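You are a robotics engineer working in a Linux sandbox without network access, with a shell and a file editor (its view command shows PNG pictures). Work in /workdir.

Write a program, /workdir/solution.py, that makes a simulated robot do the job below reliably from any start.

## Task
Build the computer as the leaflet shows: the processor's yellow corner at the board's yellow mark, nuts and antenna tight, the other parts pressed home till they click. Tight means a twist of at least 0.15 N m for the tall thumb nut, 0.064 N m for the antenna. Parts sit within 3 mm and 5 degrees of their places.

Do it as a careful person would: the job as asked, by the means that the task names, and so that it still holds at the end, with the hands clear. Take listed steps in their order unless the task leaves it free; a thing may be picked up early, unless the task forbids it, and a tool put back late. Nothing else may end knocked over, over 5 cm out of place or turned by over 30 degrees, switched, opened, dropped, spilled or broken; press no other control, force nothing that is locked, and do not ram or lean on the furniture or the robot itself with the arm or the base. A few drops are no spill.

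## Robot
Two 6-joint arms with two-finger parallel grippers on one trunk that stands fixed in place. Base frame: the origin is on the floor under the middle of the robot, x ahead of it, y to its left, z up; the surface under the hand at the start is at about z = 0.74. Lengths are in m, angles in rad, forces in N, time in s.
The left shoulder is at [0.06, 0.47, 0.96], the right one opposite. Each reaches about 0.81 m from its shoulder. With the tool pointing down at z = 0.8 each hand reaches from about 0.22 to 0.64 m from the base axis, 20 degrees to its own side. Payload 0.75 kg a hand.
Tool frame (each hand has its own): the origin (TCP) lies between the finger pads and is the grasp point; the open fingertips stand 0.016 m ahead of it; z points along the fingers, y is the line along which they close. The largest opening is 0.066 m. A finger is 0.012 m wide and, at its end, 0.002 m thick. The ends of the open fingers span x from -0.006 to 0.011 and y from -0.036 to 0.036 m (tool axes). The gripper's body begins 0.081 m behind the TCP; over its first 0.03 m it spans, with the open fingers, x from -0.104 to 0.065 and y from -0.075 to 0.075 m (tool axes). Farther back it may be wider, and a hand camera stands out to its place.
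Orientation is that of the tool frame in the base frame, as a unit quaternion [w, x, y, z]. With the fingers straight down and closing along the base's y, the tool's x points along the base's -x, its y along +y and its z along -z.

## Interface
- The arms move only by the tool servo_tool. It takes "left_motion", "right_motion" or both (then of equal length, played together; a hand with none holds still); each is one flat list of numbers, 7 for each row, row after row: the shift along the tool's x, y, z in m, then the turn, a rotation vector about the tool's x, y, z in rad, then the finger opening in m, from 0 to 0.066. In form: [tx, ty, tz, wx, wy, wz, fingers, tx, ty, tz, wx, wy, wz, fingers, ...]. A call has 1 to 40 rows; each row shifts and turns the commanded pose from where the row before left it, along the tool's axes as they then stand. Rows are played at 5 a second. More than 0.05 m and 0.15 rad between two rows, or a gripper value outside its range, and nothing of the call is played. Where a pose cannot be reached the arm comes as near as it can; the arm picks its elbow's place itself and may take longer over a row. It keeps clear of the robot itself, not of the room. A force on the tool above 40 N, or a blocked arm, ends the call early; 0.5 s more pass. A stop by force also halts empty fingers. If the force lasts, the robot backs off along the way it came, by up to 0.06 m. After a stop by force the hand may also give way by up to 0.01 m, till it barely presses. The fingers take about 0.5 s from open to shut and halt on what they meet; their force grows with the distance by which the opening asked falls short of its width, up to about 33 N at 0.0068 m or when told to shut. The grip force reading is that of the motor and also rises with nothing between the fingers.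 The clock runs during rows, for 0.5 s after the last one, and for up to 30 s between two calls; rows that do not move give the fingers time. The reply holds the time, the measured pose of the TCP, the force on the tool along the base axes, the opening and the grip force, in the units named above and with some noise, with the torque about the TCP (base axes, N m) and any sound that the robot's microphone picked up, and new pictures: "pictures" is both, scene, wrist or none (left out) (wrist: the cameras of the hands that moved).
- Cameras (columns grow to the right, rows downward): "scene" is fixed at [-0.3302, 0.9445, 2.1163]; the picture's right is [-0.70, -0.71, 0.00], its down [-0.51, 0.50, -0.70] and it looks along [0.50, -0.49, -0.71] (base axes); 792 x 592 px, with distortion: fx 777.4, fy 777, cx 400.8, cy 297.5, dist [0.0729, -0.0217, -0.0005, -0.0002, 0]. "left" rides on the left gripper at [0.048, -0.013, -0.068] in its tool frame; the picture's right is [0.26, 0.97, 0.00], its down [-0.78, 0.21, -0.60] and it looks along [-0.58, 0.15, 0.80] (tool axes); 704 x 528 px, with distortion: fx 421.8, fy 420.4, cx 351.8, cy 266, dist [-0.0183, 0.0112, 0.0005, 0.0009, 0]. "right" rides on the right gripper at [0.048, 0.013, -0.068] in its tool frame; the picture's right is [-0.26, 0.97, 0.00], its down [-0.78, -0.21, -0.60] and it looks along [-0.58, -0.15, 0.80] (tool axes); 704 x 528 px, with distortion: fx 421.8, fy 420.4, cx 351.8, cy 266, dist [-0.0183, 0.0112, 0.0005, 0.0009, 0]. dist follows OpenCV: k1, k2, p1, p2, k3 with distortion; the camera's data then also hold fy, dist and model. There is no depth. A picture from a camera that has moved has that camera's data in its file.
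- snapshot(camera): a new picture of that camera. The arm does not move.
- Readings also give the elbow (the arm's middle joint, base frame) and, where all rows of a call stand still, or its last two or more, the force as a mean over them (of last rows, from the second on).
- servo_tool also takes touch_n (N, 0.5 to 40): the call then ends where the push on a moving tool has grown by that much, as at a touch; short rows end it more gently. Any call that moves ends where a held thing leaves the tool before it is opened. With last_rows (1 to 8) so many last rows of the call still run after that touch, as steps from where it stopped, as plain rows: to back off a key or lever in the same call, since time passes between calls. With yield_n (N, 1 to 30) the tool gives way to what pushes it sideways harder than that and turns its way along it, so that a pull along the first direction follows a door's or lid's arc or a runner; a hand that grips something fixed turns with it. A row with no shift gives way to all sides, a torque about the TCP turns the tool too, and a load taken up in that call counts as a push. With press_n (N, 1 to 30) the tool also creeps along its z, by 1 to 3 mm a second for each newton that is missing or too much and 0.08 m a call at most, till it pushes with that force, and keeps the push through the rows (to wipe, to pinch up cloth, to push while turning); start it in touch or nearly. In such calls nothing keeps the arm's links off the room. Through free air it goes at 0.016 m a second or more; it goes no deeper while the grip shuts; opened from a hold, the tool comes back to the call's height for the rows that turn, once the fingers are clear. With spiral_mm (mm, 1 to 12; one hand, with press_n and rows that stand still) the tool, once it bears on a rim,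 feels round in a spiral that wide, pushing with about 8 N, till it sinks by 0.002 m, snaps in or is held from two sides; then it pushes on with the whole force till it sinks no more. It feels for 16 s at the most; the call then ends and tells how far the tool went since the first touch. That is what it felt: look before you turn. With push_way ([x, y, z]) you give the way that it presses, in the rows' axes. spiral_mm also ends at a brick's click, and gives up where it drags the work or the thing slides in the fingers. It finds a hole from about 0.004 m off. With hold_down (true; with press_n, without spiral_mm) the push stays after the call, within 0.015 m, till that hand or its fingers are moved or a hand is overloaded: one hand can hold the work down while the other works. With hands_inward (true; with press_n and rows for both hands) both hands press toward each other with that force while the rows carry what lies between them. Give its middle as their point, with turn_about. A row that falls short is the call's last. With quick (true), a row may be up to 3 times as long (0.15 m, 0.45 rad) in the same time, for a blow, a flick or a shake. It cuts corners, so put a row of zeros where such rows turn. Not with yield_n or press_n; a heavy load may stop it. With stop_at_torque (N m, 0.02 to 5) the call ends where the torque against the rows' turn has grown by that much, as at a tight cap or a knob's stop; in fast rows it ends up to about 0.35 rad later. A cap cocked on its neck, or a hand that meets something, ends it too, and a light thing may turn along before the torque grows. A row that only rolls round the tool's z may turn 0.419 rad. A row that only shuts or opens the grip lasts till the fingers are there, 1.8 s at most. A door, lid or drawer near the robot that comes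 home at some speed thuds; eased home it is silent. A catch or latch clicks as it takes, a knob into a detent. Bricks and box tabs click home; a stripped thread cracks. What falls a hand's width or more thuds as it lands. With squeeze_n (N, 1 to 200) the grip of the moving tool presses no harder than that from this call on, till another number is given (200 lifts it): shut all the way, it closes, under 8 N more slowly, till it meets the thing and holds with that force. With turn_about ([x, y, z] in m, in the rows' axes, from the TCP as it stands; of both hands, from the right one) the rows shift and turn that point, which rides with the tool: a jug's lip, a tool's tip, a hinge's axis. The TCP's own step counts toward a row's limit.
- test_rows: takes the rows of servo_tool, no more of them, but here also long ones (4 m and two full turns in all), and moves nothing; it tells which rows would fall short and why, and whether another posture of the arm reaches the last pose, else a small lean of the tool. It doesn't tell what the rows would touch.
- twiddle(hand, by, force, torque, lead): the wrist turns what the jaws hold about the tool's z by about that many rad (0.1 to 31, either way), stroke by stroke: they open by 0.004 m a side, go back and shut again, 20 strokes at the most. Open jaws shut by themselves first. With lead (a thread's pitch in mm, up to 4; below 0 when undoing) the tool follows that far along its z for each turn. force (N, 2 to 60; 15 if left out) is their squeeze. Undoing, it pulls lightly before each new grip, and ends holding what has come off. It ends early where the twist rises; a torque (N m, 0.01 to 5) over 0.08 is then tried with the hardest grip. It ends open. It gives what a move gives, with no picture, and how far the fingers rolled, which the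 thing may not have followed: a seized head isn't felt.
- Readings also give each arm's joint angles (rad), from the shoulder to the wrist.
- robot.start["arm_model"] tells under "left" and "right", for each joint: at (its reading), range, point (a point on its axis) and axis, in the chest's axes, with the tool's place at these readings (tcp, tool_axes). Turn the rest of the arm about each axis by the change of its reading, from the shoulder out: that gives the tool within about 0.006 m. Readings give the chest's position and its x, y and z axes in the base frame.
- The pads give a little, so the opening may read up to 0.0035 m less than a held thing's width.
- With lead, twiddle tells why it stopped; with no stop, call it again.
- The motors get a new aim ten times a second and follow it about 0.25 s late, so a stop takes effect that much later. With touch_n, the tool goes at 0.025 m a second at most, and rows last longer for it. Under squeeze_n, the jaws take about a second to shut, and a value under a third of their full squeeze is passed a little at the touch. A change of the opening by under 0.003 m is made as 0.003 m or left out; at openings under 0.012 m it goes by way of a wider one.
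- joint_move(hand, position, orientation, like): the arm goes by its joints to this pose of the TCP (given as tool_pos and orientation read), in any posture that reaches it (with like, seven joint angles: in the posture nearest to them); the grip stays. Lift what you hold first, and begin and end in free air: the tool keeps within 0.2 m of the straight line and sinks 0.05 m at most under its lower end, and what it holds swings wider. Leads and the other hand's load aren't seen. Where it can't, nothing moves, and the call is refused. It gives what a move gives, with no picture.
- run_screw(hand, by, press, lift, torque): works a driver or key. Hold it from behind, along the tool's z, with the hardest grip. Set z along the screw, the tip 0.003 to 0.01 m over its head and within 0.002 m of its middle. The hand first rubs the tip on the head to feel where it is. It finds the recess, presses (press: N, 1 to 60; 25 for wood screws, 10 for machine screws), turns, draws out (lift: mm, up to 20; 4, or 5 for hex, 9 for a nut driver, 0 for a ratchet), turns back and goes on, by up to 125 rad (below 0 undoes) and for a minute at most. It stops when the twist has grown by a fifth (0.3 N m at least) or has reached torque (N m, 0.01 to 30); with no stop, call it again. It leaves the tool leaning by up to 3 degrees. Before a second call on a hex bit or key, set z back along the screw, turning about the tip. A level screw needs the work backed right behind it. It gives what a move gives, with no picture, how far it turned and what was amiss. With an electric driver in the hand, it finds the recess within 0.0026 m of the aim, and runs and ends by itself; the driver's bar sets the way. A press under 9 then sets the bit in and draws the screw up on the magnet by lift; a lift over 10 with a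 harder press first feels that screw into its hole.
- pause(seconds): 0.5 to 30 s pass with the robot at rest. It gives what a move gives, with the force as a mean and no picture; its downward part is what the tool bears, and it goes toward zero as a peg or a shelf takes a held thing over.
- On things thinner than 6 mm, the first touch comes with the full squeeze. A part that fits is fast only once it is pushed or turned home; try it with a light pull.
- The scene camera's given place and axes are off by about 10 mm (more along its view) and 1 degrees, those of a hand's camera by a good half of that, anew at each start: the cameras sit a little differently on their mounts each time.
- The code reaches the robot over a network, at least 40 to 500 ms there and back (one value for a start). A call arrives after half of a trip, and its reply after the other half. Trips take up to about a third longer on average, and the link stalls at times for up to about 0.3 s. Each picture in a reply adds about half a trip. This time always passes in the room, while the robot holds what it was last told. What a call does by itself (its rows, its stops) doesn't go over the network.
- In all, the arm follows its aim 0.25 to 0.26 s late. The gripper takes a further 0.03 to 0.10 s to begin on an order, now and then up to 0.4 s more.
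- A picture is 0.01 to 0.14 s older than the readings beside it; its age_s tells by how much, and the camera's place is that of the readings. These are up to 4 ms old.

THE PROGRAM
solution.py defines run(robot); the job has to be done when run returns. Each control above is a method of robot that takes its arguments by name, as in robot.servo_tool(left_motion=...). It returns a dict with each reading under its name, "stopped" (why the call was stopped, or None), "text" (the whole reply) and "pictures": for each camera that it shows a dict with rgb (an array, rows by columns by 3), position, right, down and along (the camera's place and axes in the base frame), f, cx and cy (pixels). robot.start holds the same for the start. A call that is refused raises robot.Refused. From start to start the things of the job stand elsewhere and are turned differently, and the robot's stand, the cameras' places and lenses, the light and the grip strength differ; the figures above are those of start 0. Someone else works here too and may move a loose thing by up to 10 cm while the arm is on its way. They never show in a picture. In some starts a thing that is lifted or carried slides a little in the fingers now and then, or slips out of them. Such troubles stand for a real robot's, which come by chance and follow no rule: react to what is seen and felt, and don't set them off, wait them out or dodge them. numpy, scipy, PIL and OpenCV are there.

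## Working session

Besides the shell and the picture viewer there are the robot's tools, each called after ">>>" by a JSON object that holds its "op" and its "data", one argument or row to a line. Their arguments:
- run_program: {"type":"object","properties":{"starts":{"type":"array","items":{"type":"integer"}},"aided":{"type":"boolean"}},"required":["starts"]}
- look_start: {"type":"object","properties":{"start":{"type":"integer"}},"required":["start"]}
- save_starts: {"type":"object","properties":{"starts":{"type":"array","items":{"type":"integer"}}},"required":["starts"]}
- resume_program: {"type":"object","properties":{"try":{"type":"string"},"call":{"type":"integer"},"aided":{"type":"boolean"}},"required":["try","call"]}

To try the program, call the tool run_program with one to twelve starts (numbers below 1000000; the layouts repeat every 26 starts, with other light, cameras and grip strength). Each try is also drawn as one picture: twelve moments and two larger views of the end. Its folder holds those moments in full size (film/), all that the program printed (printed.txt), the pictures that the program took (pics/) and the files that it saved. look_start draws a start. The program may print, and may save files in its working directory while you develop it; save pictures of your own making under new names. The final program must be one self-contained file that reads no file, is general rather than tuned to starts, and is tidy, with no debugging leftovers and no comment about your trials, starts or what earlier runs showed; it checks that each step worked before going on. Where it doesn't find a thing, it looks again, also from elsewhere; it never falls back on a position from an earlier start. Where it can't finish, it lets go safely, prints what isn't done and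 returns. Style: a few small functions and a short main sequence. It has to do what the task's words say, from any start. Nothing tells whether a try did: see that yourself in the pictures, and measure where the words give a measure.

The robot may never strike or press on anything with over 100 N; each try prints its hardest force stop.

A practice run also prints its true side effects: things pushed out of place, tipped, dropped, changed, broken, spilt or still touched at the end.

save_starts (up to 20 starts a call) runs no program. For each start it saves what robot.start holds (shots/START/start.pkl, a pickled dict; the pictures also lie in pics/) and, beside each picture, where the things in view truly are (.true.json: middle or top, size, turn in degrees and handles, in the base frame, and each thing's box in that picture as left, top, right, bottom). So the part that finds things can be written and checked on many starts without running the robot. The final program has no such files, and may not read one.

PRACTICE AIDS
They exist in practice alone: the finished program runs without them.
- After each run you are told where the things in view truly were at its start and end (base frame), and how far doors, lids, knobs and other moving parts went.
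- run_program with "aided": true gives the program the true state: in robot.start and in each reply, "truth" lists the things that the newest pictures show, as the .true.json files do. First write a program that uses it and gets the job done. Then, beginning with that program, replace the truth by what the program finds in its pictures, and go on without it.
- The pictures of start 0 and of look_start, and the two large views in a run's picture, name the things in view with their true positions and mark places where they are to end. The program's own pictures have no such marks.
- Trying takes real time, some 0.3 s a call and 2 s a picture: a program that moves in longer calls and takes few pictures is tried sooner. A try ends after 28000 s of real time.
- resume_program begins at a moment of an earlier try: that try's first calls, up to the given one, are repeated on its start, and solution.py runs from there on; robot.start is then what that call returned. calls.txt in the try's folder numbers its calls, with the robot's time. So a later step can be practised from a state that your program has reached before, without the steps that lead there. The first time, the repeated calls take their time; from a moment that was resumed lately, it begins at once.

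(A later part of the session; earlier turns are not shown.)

```bash
cd /workdir && cat src/f_* src/g_* src/h_*
```

```text
# ---------------------------------------------------------------- the arms

UPPER, FORE, PALM = np.array([0.05955, 0, 0.3]), 0.3, 0.1997
LIMITS = np.array([[-2.9, -1.7, 0.52, -2.9, 0.25, -2.98], [2.9, 1.21, 2.9, 2.9, 2.14, 2.98]])
LAG = np.array([[-0.7, -26, -1.5, -1, -0.5, 0], [0.7, 5, 1.5, 1, 0.5, 0]]) * 1e-3
STIFFNESS = np.array([280, 220, 450, 23, 107, 15])
MOUNT = spread((4.5, 4.5, 8), 0.5)
OPEN, EMPTY = 0.066, 0.0005


def links(shoulder, q):
    """The tool's pose, and a point and the axis of each joint."""
    R, p, points, axes = np.eye(3), shoulder, [], []
    for axis, angle, reach in zip((Z, Y, Y, X, Y, X), q - (0, 0, np.pi / 2, 0, 0, 0), (0 * X, UPPER, FORE * X, 0 * X, 0 * X, PALM * X)):
        points.append(p)
        axes.append(R @ axis)
        R = R @ rot(axis * angle)
        p = p + R @ reach
    return pose(R @ rot(Y * np.pi / 2), p), np.array(points), np.array(axes)


def joints(shoulder, T):
    """The joint angles for a pose of the tool; those of the stretched arm where it is too far."""
    w, upper = T[:3, 3] - PALM * T[:3, 2] - shoulder, norm(UPPER)
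    bend = np.arccos(np.clip((w @ w - upper ** 2 - FORE ** 2) / (2 * upper * FORE), -1, 1))
    lean = np.arctan2(norm(w[:2]), w[2]) - np.arctan2(FORE * np.sin(bend), upper + FORE * np.cos(bend))
    waist, crook = np.arctan2(w[1], w[0]), np.arctan2(UPPER[0], UPPER[2])
    M = (rot(Z * waist) @ rot(Y * (lean + bend - np.pi / 2))).T @ T[:3, :3] @ rot(-Y * np.pi / 2)
    return np.array([waist, lean - crook, bend + crook, np.arctan2(M[1, 0], -M[2, 0]), np.arccos(np.clip(M[0, 0], -1, 1)),
                     np.arctan2(M[0, 1], M[0, 2])])


def pointing(heading, tilt=0.0):
    """A tool that points down, leaning by `tilt` toward `heading`, with its camera on the side away from there."""
    return turn(Z, heading) @ turn(Y, np.pi - tilt)


def camera_pose(picture):
    axes = np.array([picture["right"], picture["down"], picture["along"]]).T
    return pose(Rotation.from_matrix(axes).as_matrix(), picture["position"])


class Arm(Body):
    """`q` are the joint readings, `errors` what they are off by, and `lag` how far the command is ahead of them."""

    def __init__(self, world, side):
        self.stand = Body(world, side)
        self.stand.put(None, np.eye(4), spread(1.5, 0.02))
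        super().__init__(world, side, hand(OPEN))
        start, self.sign = world.robot.start, 1 if side == "left" else -1
        self.shoulder = np.add(start["chest position"], start["arm_model"][side]["point"][1])
        self.errors, self.lag, self.q, self.gap, self.grip = np.zeros(6), LAG.mean(0), None, OPEN, OPEN
        self.put(self.stand, np.eye(4), np.diag([1, 1, 1, 3.5, 2.5, 3.5]) * DEG)
        self.read(start)
        self.camera = Body(world, side)
        self.camera.put(self, inv(self.pose()) @ camera_pose(start["pictures"][side]), MOUNT)

    def read(self, reply):
        q = np.array(reply[self.name + "_joint angles"])[[0, 1, 3, 4, 5, 6]] * np.where([1, 0, 0, 1, 0, 1], -self.sign, 1)
        T = links(self.shoulder, q)[0]
        q = q + np.linalg.pinv(self.rates(q)[:3]) @ apply(inv(T), reply[self.name + "_tool_pos"])
        if self.q is not None:
            self.loosen(np.eye(6) * 0.05 * DEG * np.sqrt(np.abs(q - self.q).max()))
            self.lag = self.lag + self.q - q
        self.q, self.force = q, np.array(reply[self.name + "_ft_force"])
        if abs(reply[self.name + "_finger_gap"] - self.gap) > 0.15 * MM:
            self.gap = reply[self.name + "_finger_gap"]
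            self.shape = Shape(hand(self.gap))

    def rates(self, q):
        """The tool's twist, in its own axes, for a turn of each joint."""
        T, points, axes = links(self.shoulder, q)
        return np.c_[np.cross(axes, T[:3, 3] - points) @ T[:3, :3], axes @ T[:3, :3]].T

    def pose(self, q=None):
        return self.stand.local @ links(self.shoulder, (self.q if q is None else q) + self.errors)[0]

    def jacobian(self):
        J = adjoint(inv(self.pose()) @ self.stand.local) @ self.stand.jacobian()
        J[:, self.slots] = self.rates(self.q + self.errors)
        return J

    def correct(self, change):
        self.errors = self.errors + change

    def angles(self, T):
        return joints(self.shoulder, inv(self.stand.local) @ T) - self.errors

    def reaches(self, T, spare=0.0):
        q = self.angles(T)
        return bool(np.all((q > LIMITS[0] + spare) & (q < LIMITS[1] - spare)))

    def must_reach(self, T):
        if not self.reaches(T, -0.06):
            raise Failed("the " + self.name + " arm does not reach its aim")

    def at(self, T, distance, angle):
        step = twist_of(inv(self.pose()) @ T)
        return norm(step[:3]) < distance and norm(step[3:]) < angle

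    def play(self, path=(), rest=0, wiggle=0.0, touching=False, **options):
        """Commands the joint angles of a path one after another, then stands still for `rest` rows.

        The robot leaves out tiny changes of its aim; a wiggle of the wrist makes it take them up.
        """
        aims, q = [self.q + self.lag, *path], self.q
        if wiggle:
            aims += [aims[-1] + np.eye(6)[5] * wiggle, aims[-1]]
        poses = [links(self.shoulder, aim)[0] for aim in aims]
        steps = [twist_of(inv(a) @ b) for a, b in zip(poses, poses[1:])] + [np.zeros(6)] * rest
        for aim in aims:
            q = np.clip(q, aim - LAG[1], aim - LAG[0])
        for first in range(0, len(steps), 40):
            rows = [float(v) for step in steps[first:first + 40] for v in (*step, self.grip)]
            reply = self.world.call("servo_tool", **{self.name + "_motion": rows}, **options)
            reply["stopped"] = reply["stopped"] or "out of reach" in reply["text"]
            if reply["stopped"]:
                break
        touching = touching or not len(path) or norm(self.force) > 22
        self.lag = np.zeros(6) if reply["stopped"] else aims[-1] - (self.q if touching else q)
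        self.world.mind_loads()
        return reply

    def rows_to(self, stops, pace=0.04, load=0.0):
        """The commands that lead through stops (joint angles), each joint ahead by what its friction and load cost."""
        path, q, aim = [], self.q, self.q + self.lag
        for stop in stops:
            lag = np.where(np.abs(stop - q) < 0.001, np.clip(aim - q, *LAG), np.where(stop > q, LAG[1], LAG[0]))
            goal = np.clip(stop + load + lag, *LIMITS)
            poses = [links(self.shoulder, aim + (goal - aim) * k / 8)[0] for k in range(9)]
            longest = max(np.max(norm(twist_of(inv(a) @ b).reshape(2, 3), axis=1) / (pace, 0.135)) for a, b in zip(poses, poses[1:]))
            path += list(np.linspace(aim, goal, int(8 * longest) + 2)[1:])
            q, aim = stop, goal
        return path

    def line(self, target, spacing):
        T = self.pose()
        step = twist_of(inv(T) @ target)
        count = int(max(norm(step[:3]), norm(step[3:]) / 7) / spacing) + 1
        return [self.angles(moved(T, step * k / count)) for k in range(1, count + 1)]

    def glide(self, target, pace=0.012):
        """Moves the tool along a straight line."""
        if self.play(self.rows_to(self.line(target, pace), 1.5 * pace))["stopped"]:
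            raise Failed("something has stopped the " + self.name + " hand")

    def haul(self, target, spacing):
        """Takes a load along a straight line; the command runs ahead by as much as the arm has fallen behind."""
        load = np.zeros(6)
        for stop in self.line(target, spacing):
            for _ in range(4):
                if self.play(self.rows_to([stop], 0.005, load), rest=1, touching=True)["stopped"] or self.gap < EMPTY:
                    return
                load += stop - self.q
                st("haul", self)
                if self.at(self.pose(stop), 0.005, 0.06):
                    break

    def bear(self, target, force=0.0, point=(0, 0, 0), pace=3 * MM, **options):
        """Heads for a pose against whatever is in the way, pushing down on `point` (tool axes) with a further force."""
        push = -force * self.pose()[2, :3]
        load = self.rates(self.q).T @ np.r_[push, np.cross(point, push)] / STIFFNESS
        self.loosen(np.eye(6) * 0.03 * DEG)
        return self.play(self.rows_to([self.angles(target)], pace, load), rest=3, touching=True, **options)

    def feel_about(self, width):
        """Presses down and feels round for a way in. That shifts the command, which is then set back to where the arm is."""
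        reply = self.play(rest=10, press_n=9, spiral_mm=width, push_way=[float(v) for v in -self.pose()[2, :3]])
        position, orientation, like = [reply[self.name + key] for key in ("_tool_pos", "_orientation", "_joint angles")]
        self.world.call("joint_move", hand=self.name, position=position, orientation=orientation, like=like)
        self.lag = np.zeros(6)

    def steer(self, target, point=(0, 0, 0), within=0.5 * MM, slack=1.5 * MM, tries=4):
        """Brings `point` (tool axes) to its place at the target pose, level `within` and in height within `slack`."""
        self.must_reach(target)
        if not self.at(target, 0.015, 0.2):
            self.glide(target, 0.006)
        for _ in range(tries):
            T = self.pose()
            there = apply(T, point)
            weigh = np.diag(1 / np.r_[within, within, slack, [0.8 * DEG, 0.8 * DEG, 0.6 * DEG]])
            error = weigh @ np.r_[apply(target, point) - there, rotvec(target @ inv(T))]
            DEBUG_STEER(self, error / np.diag(weigh))
            if norm(error) < 1.2:
                return
            J = weigh @ adjoint(shift(*-there) @ T) @ self.rates(self.q + self.errors)
            change = np.linalg.lstsq(J * (1, 0, 1, 1, 1, 1), error, rcond=1e-6)[0]
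            if norm(J @ change - error) > 0.7:
                change = np.linalg.lstsq(J, error, rcond=1e-6)[0]
            if self.play(self.rows_to([self.q + change * (0.6 if norm(error) < 3 else 0.9)]), wiggle=0.04)["stopped"]:
                return

    def roll(self, angle, step=0.4, **options):
        """Turns the last joint alone to that angle."""
        aim = self.q + self.lag
        return self.play(np.linspace(aim, np.r_[aim[:5], angle], int(abs(angle - aim[5]) / step) + 2)[1:], **options)

    def fingers(self, gap, **options):
        self.grip = float(np.clip(gap, 0, OPEN))
        return self.play(rest=3, **options)


# ---------------------------------------------------------------- getting about

def outline(shape, spacing=9 * MM):
    """Points along a shape's edges, no two of them in the same small cell."""
    count = np.int32(norm(shape.edges[:, 1] - shape.edges[:, 0], axis=1) / spacing) + 2
    points = np.concatenate([np.linspace(a, b, n) for (a, b), n in zip(shape.edges, count)])
    return points[np.unique(np.round(points / (spacing / 2)), axis=0, return_index=True)[1]]


def bulk(arm, q, count=14):
    """Points on the line from the elbow by the wrist to the hand."""
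    T, points, _ = links(arm.shoulder, q + arm.errors)
    return np.r_[np.linspace(points[2], points[4], count), np.linspace(points[4], apply(T, (0, 0, -0.1)), 4)]


class Clearance:
    """Tells how much room an arm's hand, and what it holds, would have at other joint angles."""

    def __init__(self, arm, without=(), gap=None):
        self.arm, self.other = arm, arm.world.other(arm)
        self.shape = arm.whole() if gap is None else Shape(hand(gap))
        self.points = outline(self.shape)
        self.scene = arm.world.scene([*arm.family(), *without])

    def __call__(self, q):
        T = self.arm.pose(q)
        points = apply(T, self.points)
        own, other = bulk(self.arm, q), bulk(self.other, self.other.q)
        hands = np.r_[self.shape.distance(apply(inv(T), other)), self.other.shape.distance(apply(inv(self.other.pose()), own))]
        over_table = apply(inv(self.arm.world.top.pose()), points)[:, 2].min() - TABLE_Z
        least = min(over_table, norm(own[:, None] - other, axis=2).min() - 0.11, hands.min() - 0.03, 0.04)
        for shape, place in self.scene:
            mine = apply(inv(place), points)
            near = np.all((mine > shape.low - least) & (mine < shape.high + least), 1) if least > -0.005 else ()
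            if np.any(near):
                least = min(least, shape.distance(mine[near]).min(), self.shape.distance(apply(inv(T) @ place, shape.corners)).min())
        return least


def raised(arm, q, height, fold=0.0):
    """Joint angles with the tool at least that high, drawn toward the shoulder as far as that needs, or till the elbow is at `fold`."""
    T = arm.pose(q)
    T[2, 3] = max(T[2, 3], height)
    for _ in range(90):
        if arm.angles(T)[2] > max(fold, min(q[2] - 0.01, 0.75)):
            break
        T[:2, 3] -= 0.01 * (T[:2, 3] - PALM * T[:2, 2] - arm.shoulder[:2])
    return arm.angles(T)


def route(arm, goal, margin=0.033):
    """The lowest way to the joint angles `goal` that leaves room: the room that it has to spare, and its stops."""
    room, start = Clearance(arm), arm.q
    ends, routes = (room(start), room(goal)), []
    for fold, height in itertools.product((0, 1.9), np.r_[0, np.arange(0.86, 1.13, 0.04)]):
        stops, spare = [start, raised(arm, start, height, fold), raised(arm, goal, height, fold), goal], []
        for a, b in zip(stops, stops[1:]):
            for q in np.linspace(a, b, int(np.abs(b - a).max() / 0.06) + 2)[1:]:
                away = [norm(arm.pose(q)[:3, 3] - arm.pose(end)[:3, 3]) for end in (start, goal)]
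                spare.append(room(q) - min(margin, *(0.7 * e + 0.2 * d for e, d in zip(ends, away))))
        routes.append((min(spare), [b for a, b in zip(stops, stops[1:]) if norm(b - a) > 1e-4] or [goal]))
        if min(spare) > 0:
            break
    DEBUG_SAY(arm.name, "travel", arm.pose(goal)[:3, 3], "spare", max(r[0] for r in routes), len(routes))
    return max(routes, key=lambda route: route[0])


def travel(arm, target):
    """Goes to a pose in free air: slowly with a load at arm's length, and more slowly again if the arm is stopped on the way."""
    arm.must_reach(target)
    laden = len(arm.family()) > 1 and min(arm.q[2], arm.angles(target)[2]) < 1.3
    for pace in (0.015, 0.008, 0.005) if laden else (0.04, 0.015, 0.008):
        arm.play(arm.rows_to(route(arm, arm.angles(target))[1], pace), rest=1)
        if arm.at(target, 0.03, 0.15):
            return
    raise Failed("the " + arm.name + " arm does not get through")


def park(arm):
    place = shift(0.3, 0.46 * arm.sign, 1.02) @ pointing(0)
    if norm((place - arm.pose())[:3, 3]) > 0.03:
        travel(arm, place)
        arm.fingers(OPEN)


def viewpoint(arm, point, way, distance, roll=0.0):
    """The tool's pose that shows a point, above the fingers in the picture, from that far along the unit vector `way`."""
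    ray = arm.camera.local[:3, :3] @ (0, -0.3, 1) / norm((0, -0.3, 1))
    heading, tilt = np.arctan2(-way[1], -way[0]), np.arccos(way[2])
    R = pointing(heading, tilt)[:3, :3] @ rot(Z * roll) @ rot(np.cross(ray, Z) * np.arccos(ray[2]) / norm(ray[:2]))
    return pose(R, point + way * distance - R @ arm.camera.local[:3, 3])


def direction(heading, elevation):
    return np.array([np.cos(heading) * np.cos(elevation), np.sin(heading) * np.cos(elevation), np.sin(elevation)])


def lookouts(arm, point, distances, elevations):
    """Poses of the tool, within reach and with room round them, whose camera shows a point."""
    room, home = Clearance(arm), np.arctan2(*(arm.shoulder - point)[1::-1])
    for distance, elevation, swing, roll in itertools.product(distances, elevations, (0, 30, -30, 60, -60), (0, 80, -80)):
        T = viewpoint(arm, point, direction(home + swing * DEG, elevation * DEG), distance, roll * DEG)
        if T[0, 3] > 0.2 and arm.reaches(T, 0.12) and room(arm.angles(T)) > 0.035:
            yield T


def watch(arm, body, place, skip=0):
    """Brings an arm's camera to where it shows much of a body that will be at `place`, and of the board."""
    desk = arm.world
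    view, scene = copy.copy(desk.lenses[arm.camera]), [(body.shape, place)] + desk.scene([body, arm])

    def worth(T):
        view.T = T @ arm.camera.local
        edges = Edges(view, scene + [(arm.shape, T)], 8.0)
        return np.sqrt(abs(np.linalg.det(edges.across.T @ edges.across)))

    poses = sorted(lookouts(arm, place[:3, 3] + Z * 0.01, (0.2, 0.26, 0.32), (30, 39, 48)), key=worth, reverse=True)
    DEBUG_SAY("watch", len(poses))
    for T in np.roll(poses, -skip, 0):
        if route(arm, arm.angles(T))[0] > -0.004:
            return travel(arm, T)


# ---------------------------------------------------------------- the desk and what is on it

SLIGHT, SLID = spread((0.4, 0.2, 0.4), (0.4, 0.7, 0.4)), spread((4, 0.5, 5), (1.5, 9, 1.5))


class Failed(Exception):
    pass


class Hopeless(Exception):
    pass


class Lost(Failed):
    """A thing is not where it was thought to be."""

    def __init__(self, thing, message="I have lost the "):
        super().__init__(message + thing.name)
        self.thing = thing


class Thing(Body):
    """Something on the table that `arm` deals with, gripped `height` mm over its foot; it looks the same `turns` ways round."""

    def __init__(self, desk, name, solids, arm, turns=2, height=5):
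        super().__init__(desk, name, solids)
        self.arm, self.turns, self.home, self.fallen = arm, turns, None, False
        self.height = height * MM
        self.width = np.ptp(self.section(self.height), axis=0)[:2].min()

    def section(self, low, high=np.inf):
        """The corners of the pieces that lie between two heights, wholly or in part."""
        return np.concatenate([s.corners for s in self.shape.solids if s.corners[:, 2].max() > low and s.corners[:, 2].min() < high])

    def root(self):
        """The rack or board that it stands in, or else itself."""
        return self.parent if isinstance(self.parent, Thing) else self

    def summit(self):
        """The height of its highest point, or of what stands in it."""
        return apply(self.pose(), self.whole().corners)[:, 2].max()

    def doubts(self):
        if self.parent is self.arm:
            slight, slid = [adjoint(inv(self.local)) @ doubt for doubt in (SLIGHT, SLID)]
            return [slight, slid, np.c_[slid, np.r_[self.pose()[2, :3] * 15 * MM, 0, 0, 0]]]
        if self.parent is self.world.top and not self.fallen:
            return [planar(0.4, 0.2), planar(10, 5)]
        return [spread(0.4, 0.7), spread(2.5, 4)]


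class Part(Thing):
    """It goes to `seat` on the board, `depth` mm into it, where it clicks, lies loose or is screwed on with `twist`."""

    def __init__(self, desk, name, solids, arm, seat, depth, height, turns=2, rack=None, rest=(0, 0, 0), twist=0.0, clicks=True):
        super().__init__(desk, name, solids, arm, turns, height)
        self.seat, self.depth = shift(*np.multiply(seat[:3], MM)) @ turn(Z, seat[3] * DEG), depth * MM
        self.twist, self.clicks, self.done = twist, clicks and not twist, False
        self.origin, self.mounts, self.leverage = None, 0, {"graphics card": 1.735, "cooler": 1.85}.get(name, 2.0)
        if rack:
            self.put(rack, shift(*np.multiply(rest[:3], MM)) @ turn(Z, rest[3] * DEG), spread(0.3, 0.4))


def kit(desk):
    """The racks, and the parts in the order of the leaflet."""
    left, right = desk.arms
    racks = chip_rack, sticks, drives, plugs, cards = [
        Thing(desk, "processor stand", pedestal(), left, 1, 2), Thing(desk, "memory rack", memory_rack(), left, 1),
        Thing(desk, "drive rack", drive_rack(), right), Thing(desk, "holder", holder(), right, 1), Thing(desk, "card rack", card_rack(), right, 1)]
    parts = [Part(desk, "processor", processor(), left, (0, 0, 22.8, 0), 3, 2.3, 1, chip_rack, (0, 0, 16, 0), clicks=False),
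             Part(desk, "cooler", cooler(), left, (0, 0, 29, 0), 14, 14, clicks=False),
             *[Part(desk, "thumb nut", nut(), left, (x, 0, 33, 0), 10, 27, 0, twist=0.15) for x in (STUD, -STUD)],
             Part(desk, "fan", fan(), left, (0, 0, 57, 0), 1, 4, 4)]
    for name, colour, slot_y, rack_y in (("white", WHITE, -58, -19), ("white", WHITE, 58, 57), ("red", RED, -81, -57), ("red", RED, 81, 19)):
        parts.append(Part(desk, name + " memory stick", memory(colour), left, (-2, slot_y, PCB, 0), 7, 21, 2, sticks, (0, rack_y, 5, 0)))
    parts += [Part(desk, "drive", drive(), right, (19.9, -151.4 + 15.5 * s, 10.6, 0), 22.3, 78, 2, drives, (0, 24 * s, 4, 0)) for s in (1, -1)]
    parts += [Part(desk, "flash stick", flash(), right, (-80.1, -155, 11, 0), 12, 32, 2, plugs, (0, 30, 4, 0)),
              Part(desk, "heat sink", heat_sink(), right, (-122, -96.1, PCB, 0), 2.6, 5),
              Part(desk, "antenna", antenna(), right, (-140.1, -155, 21, 0), 7, 40, 0, plugs, (0, -30, 15, 0), twist=0.064),
              Part(desk, "graphics card", graphics_card(), right, (-90, 20, PCB, 0), 7, 42, 1, cards, (26, 0, 5, 0)),
              Part(desk, "sound card", sound_card(), right, (-150, 35, PCB, 0), 7, 32, 1, cards, (-36, 0, 5, 0))]
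    return racks, parts


class Desk(World):
    def __init__(self, robot):
        super().__init__()
        self.robot, self.arms, self.gains, self.lenses, self.clicked = robot, [], {}, {}, False
        self.top = Body(self, "table")
        self.top.put(None, np.eye(4), adjoint(on_table(0.5, 0, 0)) @ spread((0, 0, 0.7), (0.05, 0.05, 0)))
        self.trunk = Body(self, "robot", trunk())
        self.trunk.put(None, np.eye(4), spread(0, 0))
        self.arms = self.left, self.right = Arm(self, "left"), Arm(self, "right")
        self.board = Thing(self, "board", board(), self.left, 1)
        self.racks, self.parts = kit(self)
        self.chip, self.chip_stand, self.holder = self.parts[0], self.racks[0], self.racks[3]

    def other(self, arm):
        return self.right if arm is self.left else self.left

    def call(self, name, **arguments):
        try:
            reply = getattr(self.robot, name)(**arguments)
        except self.robot.Refused as error:
            raise Failed("a move was refused: " + str(error)) from error
        for arm in self.arms:
            arm.read(reply)
        self.clicked |= any(line.startswith("heard") and ("snap" in line or "click" in line) for line in reply["text"].splitlines())
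        DEBUG_CALL(self, name, arguments, reply)
        return reply

    def mind_loads(self):
        for part in self.held():
            if part.arm.gap < EMPTY:
                part.put(self.top, part.pose(), spread(8, 8))
                raise Lost(part)

    def held(self):
        return [part for part in self.parts if part.parent is part.arm]

    def standing(self):
        return [b for b in self.bodies if b.parent is self.top and b.known()]

    def views(self, *arms):
        """New pictures of these arms' cameras."""
        reply = self.call("servo_tool", pictures="wrist", **{arm.name + "_motion": [0.0] * 6 + [arm.grip] for arm in arms})
        self.mind_loads()
        return [self.view(arm.camera, reply) for arm in arms]

    def view(self, camera, reply):
        """A camera's picture, in colours scaled so that the table shows its usual one."""
        picture = reply["pictures"][camera.name]
        view = View(picture, camera.pose(), self.gains.get(camera, 1.0), camera)
        if camera not in self.gains:
            pixels = np.stack(np.meshgrid(*[np.arange(4, n, 8) for n in view.size]), -1).reshape(-1, 2)
            x, y, _ = view.ground(pixels, 0).T
            colours = view.rgb[pixels[:, 1], pixels[:, 0]][(x > 0.2) & (x < 0.8) & (np.abs(y) < 0.65)]
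            colours = colours[colours.sum(1) > 0.7 * np.percentile(colours.sum(1), 85)]
            self.gains[camera] = np.array(TABLE) / np.median(colours, 0)
            view.rgb *= np.float32(self.gains[camera])
        self.lenses[camera] = view
        return view
```

```bash
cd /workdir && cat src/i_* src/j_*
```

```text
# ---------------------------------------------------------------- finding things

def sight(thing):
    """Fits a thing, and what it stands in, to a new picture of its arm's camera."""
    desk, root = thing.world, thing.root()
    view, = desk.views(thing.arm)
    share = desk.fit(root, view)
    if thing is not root:
        share += desk.fit(thing, view, doubts=thing.doubts()[:1 + int(share < 0.5)], least=0.55)
    if not share:
        raise Lost(root)


def apart(shape, T, other, place):
    """The gap between the footprints of two shapes; below zero where they overlap."""
    gaps = []
    for a, b, between in ((shape, other, inv(T) @ place), (other, shape, inv(place) @ T)):
        corners = apply(between, b.corners)[:, :2]
        gaps += [*(corners.min(0) - a.high[:2]), *(a.low[:2] - corners.max(0))]
    return max(gaps)


def elbow_room(thing, T, but=None):
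    return min([apart(thing.shape, T, b.shape, b.pose()) for b in thing.world.standing() if b not in (thing, but)], default=1.0)


def yellow_corner(view, chip):
    """The quarter turns that bring the processor's yellow corner to where a picture shows it."""
    quarters = [turn(Z, k * np.pi / 2) for k in range(4)]
    marks = np.array([apply(inv(view.camera.pose()) @ chip.pose() @ T, np.array([-11.5, 11.5, 6]) * MM) for T in quarters])
    DEBUG_SAY("yellow", view.sample(view.pixels(marks), 1.0) @ (1, 1, -2))
    return quarters[np.argmax(view.sample(view.pixels(marks), 1.0) @ (1, 1, -2))]


def guesses(view, thing):
    """The poses on the table at which a thing's colours show, and how well they fit."""
    shape, scene, view.T = thing.whole(), thing.world.scene(), view.camera.pose()
    for score, T in spot(view, shape, np.arange(0, 360 / (thing.turns or 360), 15) * DEG, scene, 4):
        shown, whole = Edges(view, [(shape, T)] + scene), Edges(view, [(shape, T)], margin=-300)
        if score > 0.5 and elbow_room(thing, T) > -0.012 and shown.count > 0.7 * whole.count:
            yield score, T


def recognise(view, thing, options, doubt, least):
    """Of some rated poses for a thing, takes the one at which its edges fit a picture best, if they fit at any."""
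    desk, best = thing.world, -np.inf
    before = after = desk.estimate()
    for score, T in list(options):
        thing.put(desk.top, T, doubt)
        share = desk.measure(view, thing, least)
        DEBUG_SAY("recognise", thing.name, share, float(score), T[:3, 3], round(yaw_of(T) / DEG), round(tilt_of(T) / DEG))
        if share >= least and share + score > best:
            best, after = share + score, desk.estimate()
        desk.restore(before)
    desk.restore(after)
    if thing.known() and thing in (desk.chip, desk.chip_stand) and thing.pose()[2, 2] > 0.5:
        thing.put(desk.top, thing.local @ yellow_corner(view, desk.chip), doubt)
        desk.fit(thing, view)
    thing.home = thing.local


def look(arm, target):
    """Takes a picture from a pose, and fits what stands on the table to it."""
    travel(arm, target)
    view, = arm.world.views(arm)
    for thing in arm.world.standing():
        if not thing.fallen:
            arm.world.fit(thing, view, doubts=[planar(0.4, 0.2)], least=0.55)
    return view


def overviews(arm, points):
    """Takes pictures of these places on the table from high up, then again from other angles."""
    for distance, elevation, skip in ((0.36, 65, 0), (0.3, 55, 3), (0.3, 75, 5)):
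        for x, y in points:
            poses = list(lookouts(arm, np.array([x, y, TABLE_Z]), [distance, distance - 0.04], [elevation, elevation - 12]))
            if poses:
                yield look(arm, poses[skip % len(poses)])


def beat(arm):
    """Places that between them take in an arm's side of the table."""
    return [(x, y * arm.sign) for x, y in ((0.45, 0.3), (0.68, 0.3), (0.58, 0.48), (0.35, 0.15))]


def find(arm, things, points):
    for thing in things:
        thing.put(arm.world.top, None, spread(0, 0))
    for view in overviews(arm, points):
        for thing in things:
            if not thing.known():
                recognise(view, thing, guesses(view, thing), planar(30 if thing is arm.world.board else 8, 8), 0.55)
        if all(thing.known() for thing in things):
            return
    raise Hopeless("I cannot find the " + ", ".join(thing.name for thing in things if not thing.known()))


def find_fallen(part):
    """Looks for a fallen part from ever new sides, till a picture bears out the pose that those before it gave."""
    desk, arm, ratings, ways = part.world, part.arm, [], [Z]
    around = point = apply(part.pose(), part.shape.middle)[:2]
    part.fallen, part.local, doubt = True, None, adjoint(shift(*part.shape.middle)) @ spread(3, 6)
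    park(desk.other(arm))
    for count in range(8):
        poses = list(lookouts(arm, np.r_[point, TABLE_Z + 0.02], (0.24, 0.28) if part.known() else (0.3, 0.34), (48, 60, 72)))
        sides = [(T @ arm.camera.local)[:3, 3] - np.r_[point, TABLE_Z] for T in poses]
        if not poses:
            break
        k = np.argmin([max(np.dot(ways, side)) / norm(side) for side in sides])
        view, ways = look(arm, poses[k]), ways + [sides[k] / norm(sides[k])]
        if count > 2 and part.known() and desk.fit(part, view, doubts=[doubt / 3], least=0.55):
            return
        part.local = None
        ratings.append(Novelty(view, part.shape, desk.scene()))
        options = [(2 * score, T) for flat in (True, False) for score, T in pick_out(ratings, part.shape, around, flat) if score > 0.15]
        recognise(view, part, options, doubt, 0.4)
        point = apply(part.pose(), part.shape.middle)[:2] if part.known() else around
        DEBUG_FOUND(part)
    part.local = None
    raise Hopeless("I cannot find the " + part.name)


def find_again(thing):
    """Searches round a thing's last place. The home of a rack that someone has moved moves along."""
    if isinstance(thing, Part) and thing.origin:
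        return find_fallen(thing)
    desk, last, home = thing.world, thing.pose(), thing.home
    arm, (x, y) = desk.other(thing.arm) if len(thing.arm.family()) > 1 else thing.arm, last[:2, 3]
    find(arm, [thing], [(x, y), (x - 0.08, y + 0.05), (x + 0.06, y - 0.05), *beat(arm)])
    if not isinstance(thing, Part):
        thing.home = thing.local @ inv(last) @ home


def calibrate(arm):
    """Learns how a hand's camera sits from how it shows the fingers; starts anew where a second picture does not agree."""
    desk, mount = arm.world, arm.camera.local
    desk.fit(arm, desk.view(arm.camera, desk.robot.start))
    park(arm)
    arm.fingers(0.025)
    for least in (0.55, 0.6, 0.5, 0.35):
        if desk.fit(arm, *desk.views(arm)) > least:
            return arm.fingers(OPEN)
        arm.camera.put(arm, mount, MOUNT)
        arm.roll(arm.q[5] + 0.6, rest=1)
    raise Hopeless("the " + arm.name + " camera does not show the fingers")


def survey(desk):
    """Learns what the joints are off by from the board, and where everything stands."""
    find(desk.left, [desk.board], [(0.55, 0.08), (0.45, 0.0), (0.65, 0.1)])
    for arm in desk.arms:
        list(itertools.islice(overviews(arm, [apply(desk.board.pose(), (-0.06, -0.03, 0))[:2]]), 3))
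        things = [t for t in desk.racks + desk.parts if t.arm is arm and t.root() is t]
        find(arm, sorted(things, key=lambda thing: -thing.width), beat(arm))
        park(arm)


# ---------------------------------------------------------------- taking and moving things

TIP, PAD = np.array([3.6, 0, 17.6]) * MM, 7.6 * MM


def pinch(point, heading, lean):
    """The tool's pose with the lowest corner of its fingertips at a point."""
    return shift(*point) @ shift(z=5 * MM * abs(np.sin(lean))) @ pointing(heading, lean) @ shift(*-TIP)


def up(T, height):
    return shift(z=height) @ T


def hang(part, parent, doubt):
    part.put(parent, inv(parent.pose()) @ part.pose(), doubt)


def grips(thing, height, at_end=False):
    """The poses of the tool, in a thing's frame, that hold it across its narrow way, with their lean and the width held."""
    for heading in np.arange(0, 360, 90 if thing.turns else 30) * DEG:
        along, across, _ = (thing.section(height) @ rot(Z * heading)).T
        across = across[along < along.min() + 0.02] if at_end else across
        if np.ptp(across) < thing.width + MM:
            point = rot(Z * heading) @ ((along.min() + 7 * MM) * at_end, (across.min() + across.max()) / 2, height)
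            for lean in np.arange(-35, 66, 5) * DEG:
                on_axis = shift(z=height + PAD) @ pointing(heading, lean) @ shift(z=PAD - TIP[2])
                yield pinch(point, heading, lean) if thing.turns else on_axis, lean, np.ptp(across)


def seats(part):
    count = part.turns or 12
    return [part.seat @ turn(Z, 2 * np.pi * k / count) for k in range(count)]


def leverage(arm, T):
    """Grows with the torque that the shoulder needs to lift a load at a pose."""
    return norm(apply(T, [-PALM * Z, 0 * Z])[:, :2] - arm.shoulder[:2], axis=1) @ (2, 1)


def strain(arm, T, lift):
    """Grows as the arm nears the trunk or the ends of its joints, at a pose or over it."""
    q = np.array([arm.angles(T), arm.angles(up(T, lift))])
    spare = np.minimum(q - LIMITS[0], LIMITS[1] - q).min(0)
    if spare.min() <= 0.02:
        return np.inf
    room = arm.world.trunk.shape.distance(apply(T, arm.shape.corners)).min()
    return np.sum(np.maximum(0, 1 - spare / 0.6) ** 2 + 0.03 / spare) + 0.05 * abs(q[0, 5]) + 25 * max(0, 0.07 - room)


def from_above(T):
    """Tells whether the tool points down enough, with its fingers about level."""
    return T[2, 2] < -0.45 and abs(T[2, 1]) < 0.42


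def plan(part):
    """The best grip and seat with which the arm has reach and room at both ends, or None."""
    arm, board, options = part.arm, part.world.board, []
    for grip, lean, _ in grips(part, part.height):
        T = part.pose() @ grip
        cost = strain(arm, T, 0.05) + (lean ** 2 + (np.pi - tilt_of(T)) ** 2) / 2
        cost += 12 * max(0, leverage(arm, T) - part.leverage + 0.06)
        if cost < np.inf and leverage(arm, T) < part.leverage and from_above(T):
            options += [(cost + strain(arm, board.pose() @ seat @ grip, 0.05), grip, seat) for seat in seats(part)]
    room = options and Clearance(arm, [part], min(OPEN, part.width + 0.012))
    for cost, grip, seat in sorted(options, key=lambda option: option[0]):
        if cost < np.inf and min(room(arm.angles(T @ grip)) for T in (part.pose(), board.pose() @ seat)) > -2 * MM:
            return grip, seat


def reach_for(thing, grip, gap):
    """Brings the open fingers round a thing, to the pose `grip` in its frame, looking on the way."""
    arm, tip = thing.arm, apply(thing.pose() @ grip, TIP)[2]
    rise = apply(thing.pose(), thing.shape.corners)[:, 2].max() - tip
    arm.grip = OPEN
    travel(arm, up(thing.pose() @ grip, thing.root().summit() - tip + 0.03))
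    sight(thing)
    arm.grip = gap
    arm.glide(up(thing.pose() @ grip, rise + 0.008))
    sight(thing)
    arm.steer(up(thing.pose() @ grip, rise + 0.006), TIP, 1.0 * MM, 3 * MM)
    arm.glide(up(thing.pose() @ grip, 1 * MM), 0.006)
    arm.steer(thing.pose() @ grip, TIP, 0.8 * MM, 0.7 * MM, 6)
    DEBUG_SAY("at grip", show(inv(thing.pose() @ grip) @ arm.pose()))
    if not arm.at(thing.pose() @ grip, 4.5 * MM, 0.1):
        raise Failed("the fingers do not get round the " + thing.name)


def shut_on(thing, width, excess):
    """Grips a thing of that width. On a wide one the fingers first stop short, so that a miss does not sweep it away."""
    arm, least = thing.arm, width - 4.5 * MM if width > 0.015 else EMPTY
    for gap in (least - 2.5 * MM, 0):
        arm.fingers(gap)
        st("shut", thing.arm)
        if arm.gap < least:
            break
    if not least < arm.gap < width + excess:
        raise Failed("the fingers have missed the " + thing.name)


def settle(chip, grip):
    """Sets the fingertips down on the ledge round the processor's lid."""
    arm, target = chip.arm, chip.pose() @ grip
    arm.fingers(chip.width + 2.5 * MM)
    for force in (1.5, 2.5, 3.5, 4.5):
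        arm.bear(target, force, TIP)
        DEBUG_SAY("on ledge", show(inv(target) @ arm.pose()))
        if (apply(arm.pose(), TIP) - apply(target, TIP))[2] < 1 * MM:
            return
    raise Failed("a finger has landed on the processor's lid")


def pick(part, grip, width):
    """Takes a part across that width and lifts it. The processor goes by its lid."""
    arm, by_lid = part.arm, part is part.world.chip and width == part.width
    reach_for(part, up(grip, 1.7 * MM * by_lid), opening(width - 8 * MM * part.fallen))
    if by_lid:
        settle(part, grip)
    shut_on(part, width, 1.2 * MM)
    held = moved(grip, twist_of(inv(part.pose() @ grip) @ arm.pose()) * (1, 0, not by_lid, 0, 1, 0))
    part.put(arm, inv(held), adjoint(held) @ spread((1.0, 0.5, 1.0), (1, 1.5, 1)))
    part.fallen, low = False, arm.pose()
    arm.haul(up(low, 0.036), 0.013)
    if (arm.pose() - low)[2, 3] < 0.015:
        part.leverage = leverage(arm, low) - 0.03
        arm.bear(low)
        let_go(part, part.origin[0])
        raise Failed("the arm cannot lift the " + part.name + " so far out")


def skewed(grip, angle):
    point = apply(grip, TIP)
    return shift(*point) @ turn(Z, angle) @ shift(*-point) @ grip


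def opening(width, skew=0.0):
    return min(OPEN, width + 0.018 + 0.04 * abs(skew))


def way(start, goal):
    return [moved(start, twist_of(inv(start) @ goal) * k / 6) for k in range(1, 7)]


def slide(thing, goal, handle, grip, width, skew=0.0):
    """Draws a thing to a goal by a handle; fingers that come `skew` to the handle turn it as they shut."""
    arm = thing.arm
    reach_for(handle, skewed(grip, skew), opening(width, skew))
    shut_on(handle, width, 6 * MM)
    hold = inv(thing.pose()) @ handle.pose() @ grip
    arm.haul(goal @ hold, 0.02)
    arm.bear(arm.pose())
    there = arm.pose() @ inv(hold)
    thing.put(thing.world.top, on_table(*there[:2, 3], yaw_of(there)), planar(4, 3))
    arm.fingers(width + 0.014)
    arm.glide(up(arm.pose(), thing.summit() - apply(arm.pose(), TIP)[2] + 0.02))
    sight(thing)
    DEBUG_SAY("slid", thing.name, show(inv(goal) @ thing.pose()), "from home", show(inv(thing.home) @ thing.pose()))
    if norm((goal - thing.pose())[:2, 3]) > 0.02:
        raise Failed("the " + thing.name + " has not come along")


def handhold(thing, goal):
    """The best hold for sliding a light thing to a goal, on it or on the nearest card in it: handle, grip, width and skew, or None."""
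    arm, options = thing.arm, []
    handle = thing if thing.width < OPEN else thing.family()[-1]
    heights = [handle.height] * 2 + [handle.shape.high[2] - 6 * MM, 0.5 * MM] * isinstance(thing, Part)
    for rank, height in enumerate(heights):
        for grip, lean, width in grips(handle, height, rank > 0):
            there = goal @ inv(thing.pose()) @ handle.pose() @ grip
            cost = 0.3 * rank + lean ** 2 + strain(arm, there, 0.05)
            for skew in np.array([0, 10, -10, 16, -16, 25, -25]) * DEG if cost < np.inf else ():
                deeper = shift(*np.cross(grip[:3, 1], Z) * abs(skew) * width / 2) @ grip
                T = handle.pose() @ skewed(deeper, skew)
                options.append((cost + strain(arm, T, 0.05) + 6 * skew ** 2, T, there, height, deeper, width, skew))
    for cost, T, there, height, grip, width, skew in sorted(options, key=lambda option: option[0]):
        if cost < np.inf and all(map(arm.reaches, way(T, there))):
            if Clearance(arm, gap=opening(width, skew))(arm.angles(T)) > min(1.5 * MM, height - MM):
                DEBUG_SAY("move", thing.name, cost, show(grip @ turn(Y, np.pi)), skew / DEG, show(inv(thing.home) @ goal))
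                return handle, grip, width, skew


def astray(thing, T):
    """How far a pose is from a thing's home; 1 is as far as it may be left."""
    return norm([norm((T - thing.home)[:2, 3]) / 0.045, wrap(yaw_of(T) - yaw_of(thing.home)) / (26 * DEG)], 8)


def slides(thing, goal, but=None):
    """Tells whether a thing gets to a goal without meeting others."""
    least = min(0.008, elbow_room(thing, thing.pose(), but) - 0.002)
    return all(elbow_room(thing, T, but) > least for T in way(thing.pose(), goal))


def places(thing, xs, ys, angles):
    """Poses round a thing's home, the nearest first."""
    goals = [shift(x, y) @ thing.home @ turn(Z, angle * DEG) for x, y, angle in itertools.product(xs, ys, angles)]
    return sorted(goals, key=lambda T: astray(thing, T))


def bring_near(part):
    """Slides a part, or its rack, to where the arm can take it; with its last part a rack goes back as far as it can."""
    root = part.root()

    def within_reach(T, spare):
        here, found = root.local, True
        for slack in (-5 * DEG, 5 * DEG):
            root.local = shift(spare) @ T @ turn(Z, slack)
            found = found and plan(part)
        root.local = here
        return found

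    last = root in part.world.racks and root is not part.world.holder and root.family()[1:] == [part]
    if root is part.world.board or plan(part) and not (last and astray(root, root.pose()) > 1):
        return
    for spare in (0.035, 0.012) if root is part else [0.012]:
        for goal in places(root, np.arange(0, -0.13, -0.02), np.array([0, 0.03, 0.06]) * part.arm.sign, range(-60, 61, 6)):
            hold = slides(root, goal) and within_reach(goal, spare) and handhold(root, goal)
            if hold:
                return slide(root, goal, *hold)


def handy(desk, T):
    """Tells whether the hands can point straight down at the seats of a board that lies at T."""
    return all(part.arm.angles(up(T @ part.seat, 0.085) @ pointing(0))[2] > 0.72 for part in desk.parts if part.twist or part.name == "heat sink")


def draw_board(desk):
    """Pulls the board near by the rib of its long card slot, along the way for which the holder has to yield least."""
    board, holder, options = desk.board, desk.holder, []
    if handy(desk, shift(-0.012) @ board.pose()):
        return
    asides = [holder.pose()] + [T for T in places(holder, (0, -0.015, 0.015), np.arange(0, -0.15, -0.004), (0, 12, -12)) if slides(holder, T)]
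    for y, angle in itertools.product((0, 0.01, 0.02, 0.03), (0, -5, -10, -14)):
        for goal in (shift(x, y) @ board.pose() @ turn(Z, angle * DEG) for x in np.arange(0, -0.3, -0.01)):
            if handy(desk, goal):
                break
        path = way(board.pose(), goal)
        aside = next((T for T in asides if all(apart(board.shape, B, holder.shape, T) > 0.006 for B in path[::-1])), asides[0])
        cost = max(astray(holder, aside), 0.7) + 2 * y - 0.015 * angle + 3 * max(0, 0.4 - goal[0, 3])
        options.append((cost + 9 * (not slides(board, goal, holder)), goal, aside))
    cost, goal, aside = min(options, key=lambda option: option[0])
    if norm((aside - holder.pose())[:3, 3]) > 0.005:
        hold = handhold(holder, aside)
        if not hold:
            raise Lost(holder, "I cannot get hold of the ")
        slide(holder, aside, *hold)
        park(desk.right)
    slide(board, goal, board, pinch((-0.09, -0.021, (PCB + 1.5) * MM), -np.pi / 2, 0.5), 0.009)
```

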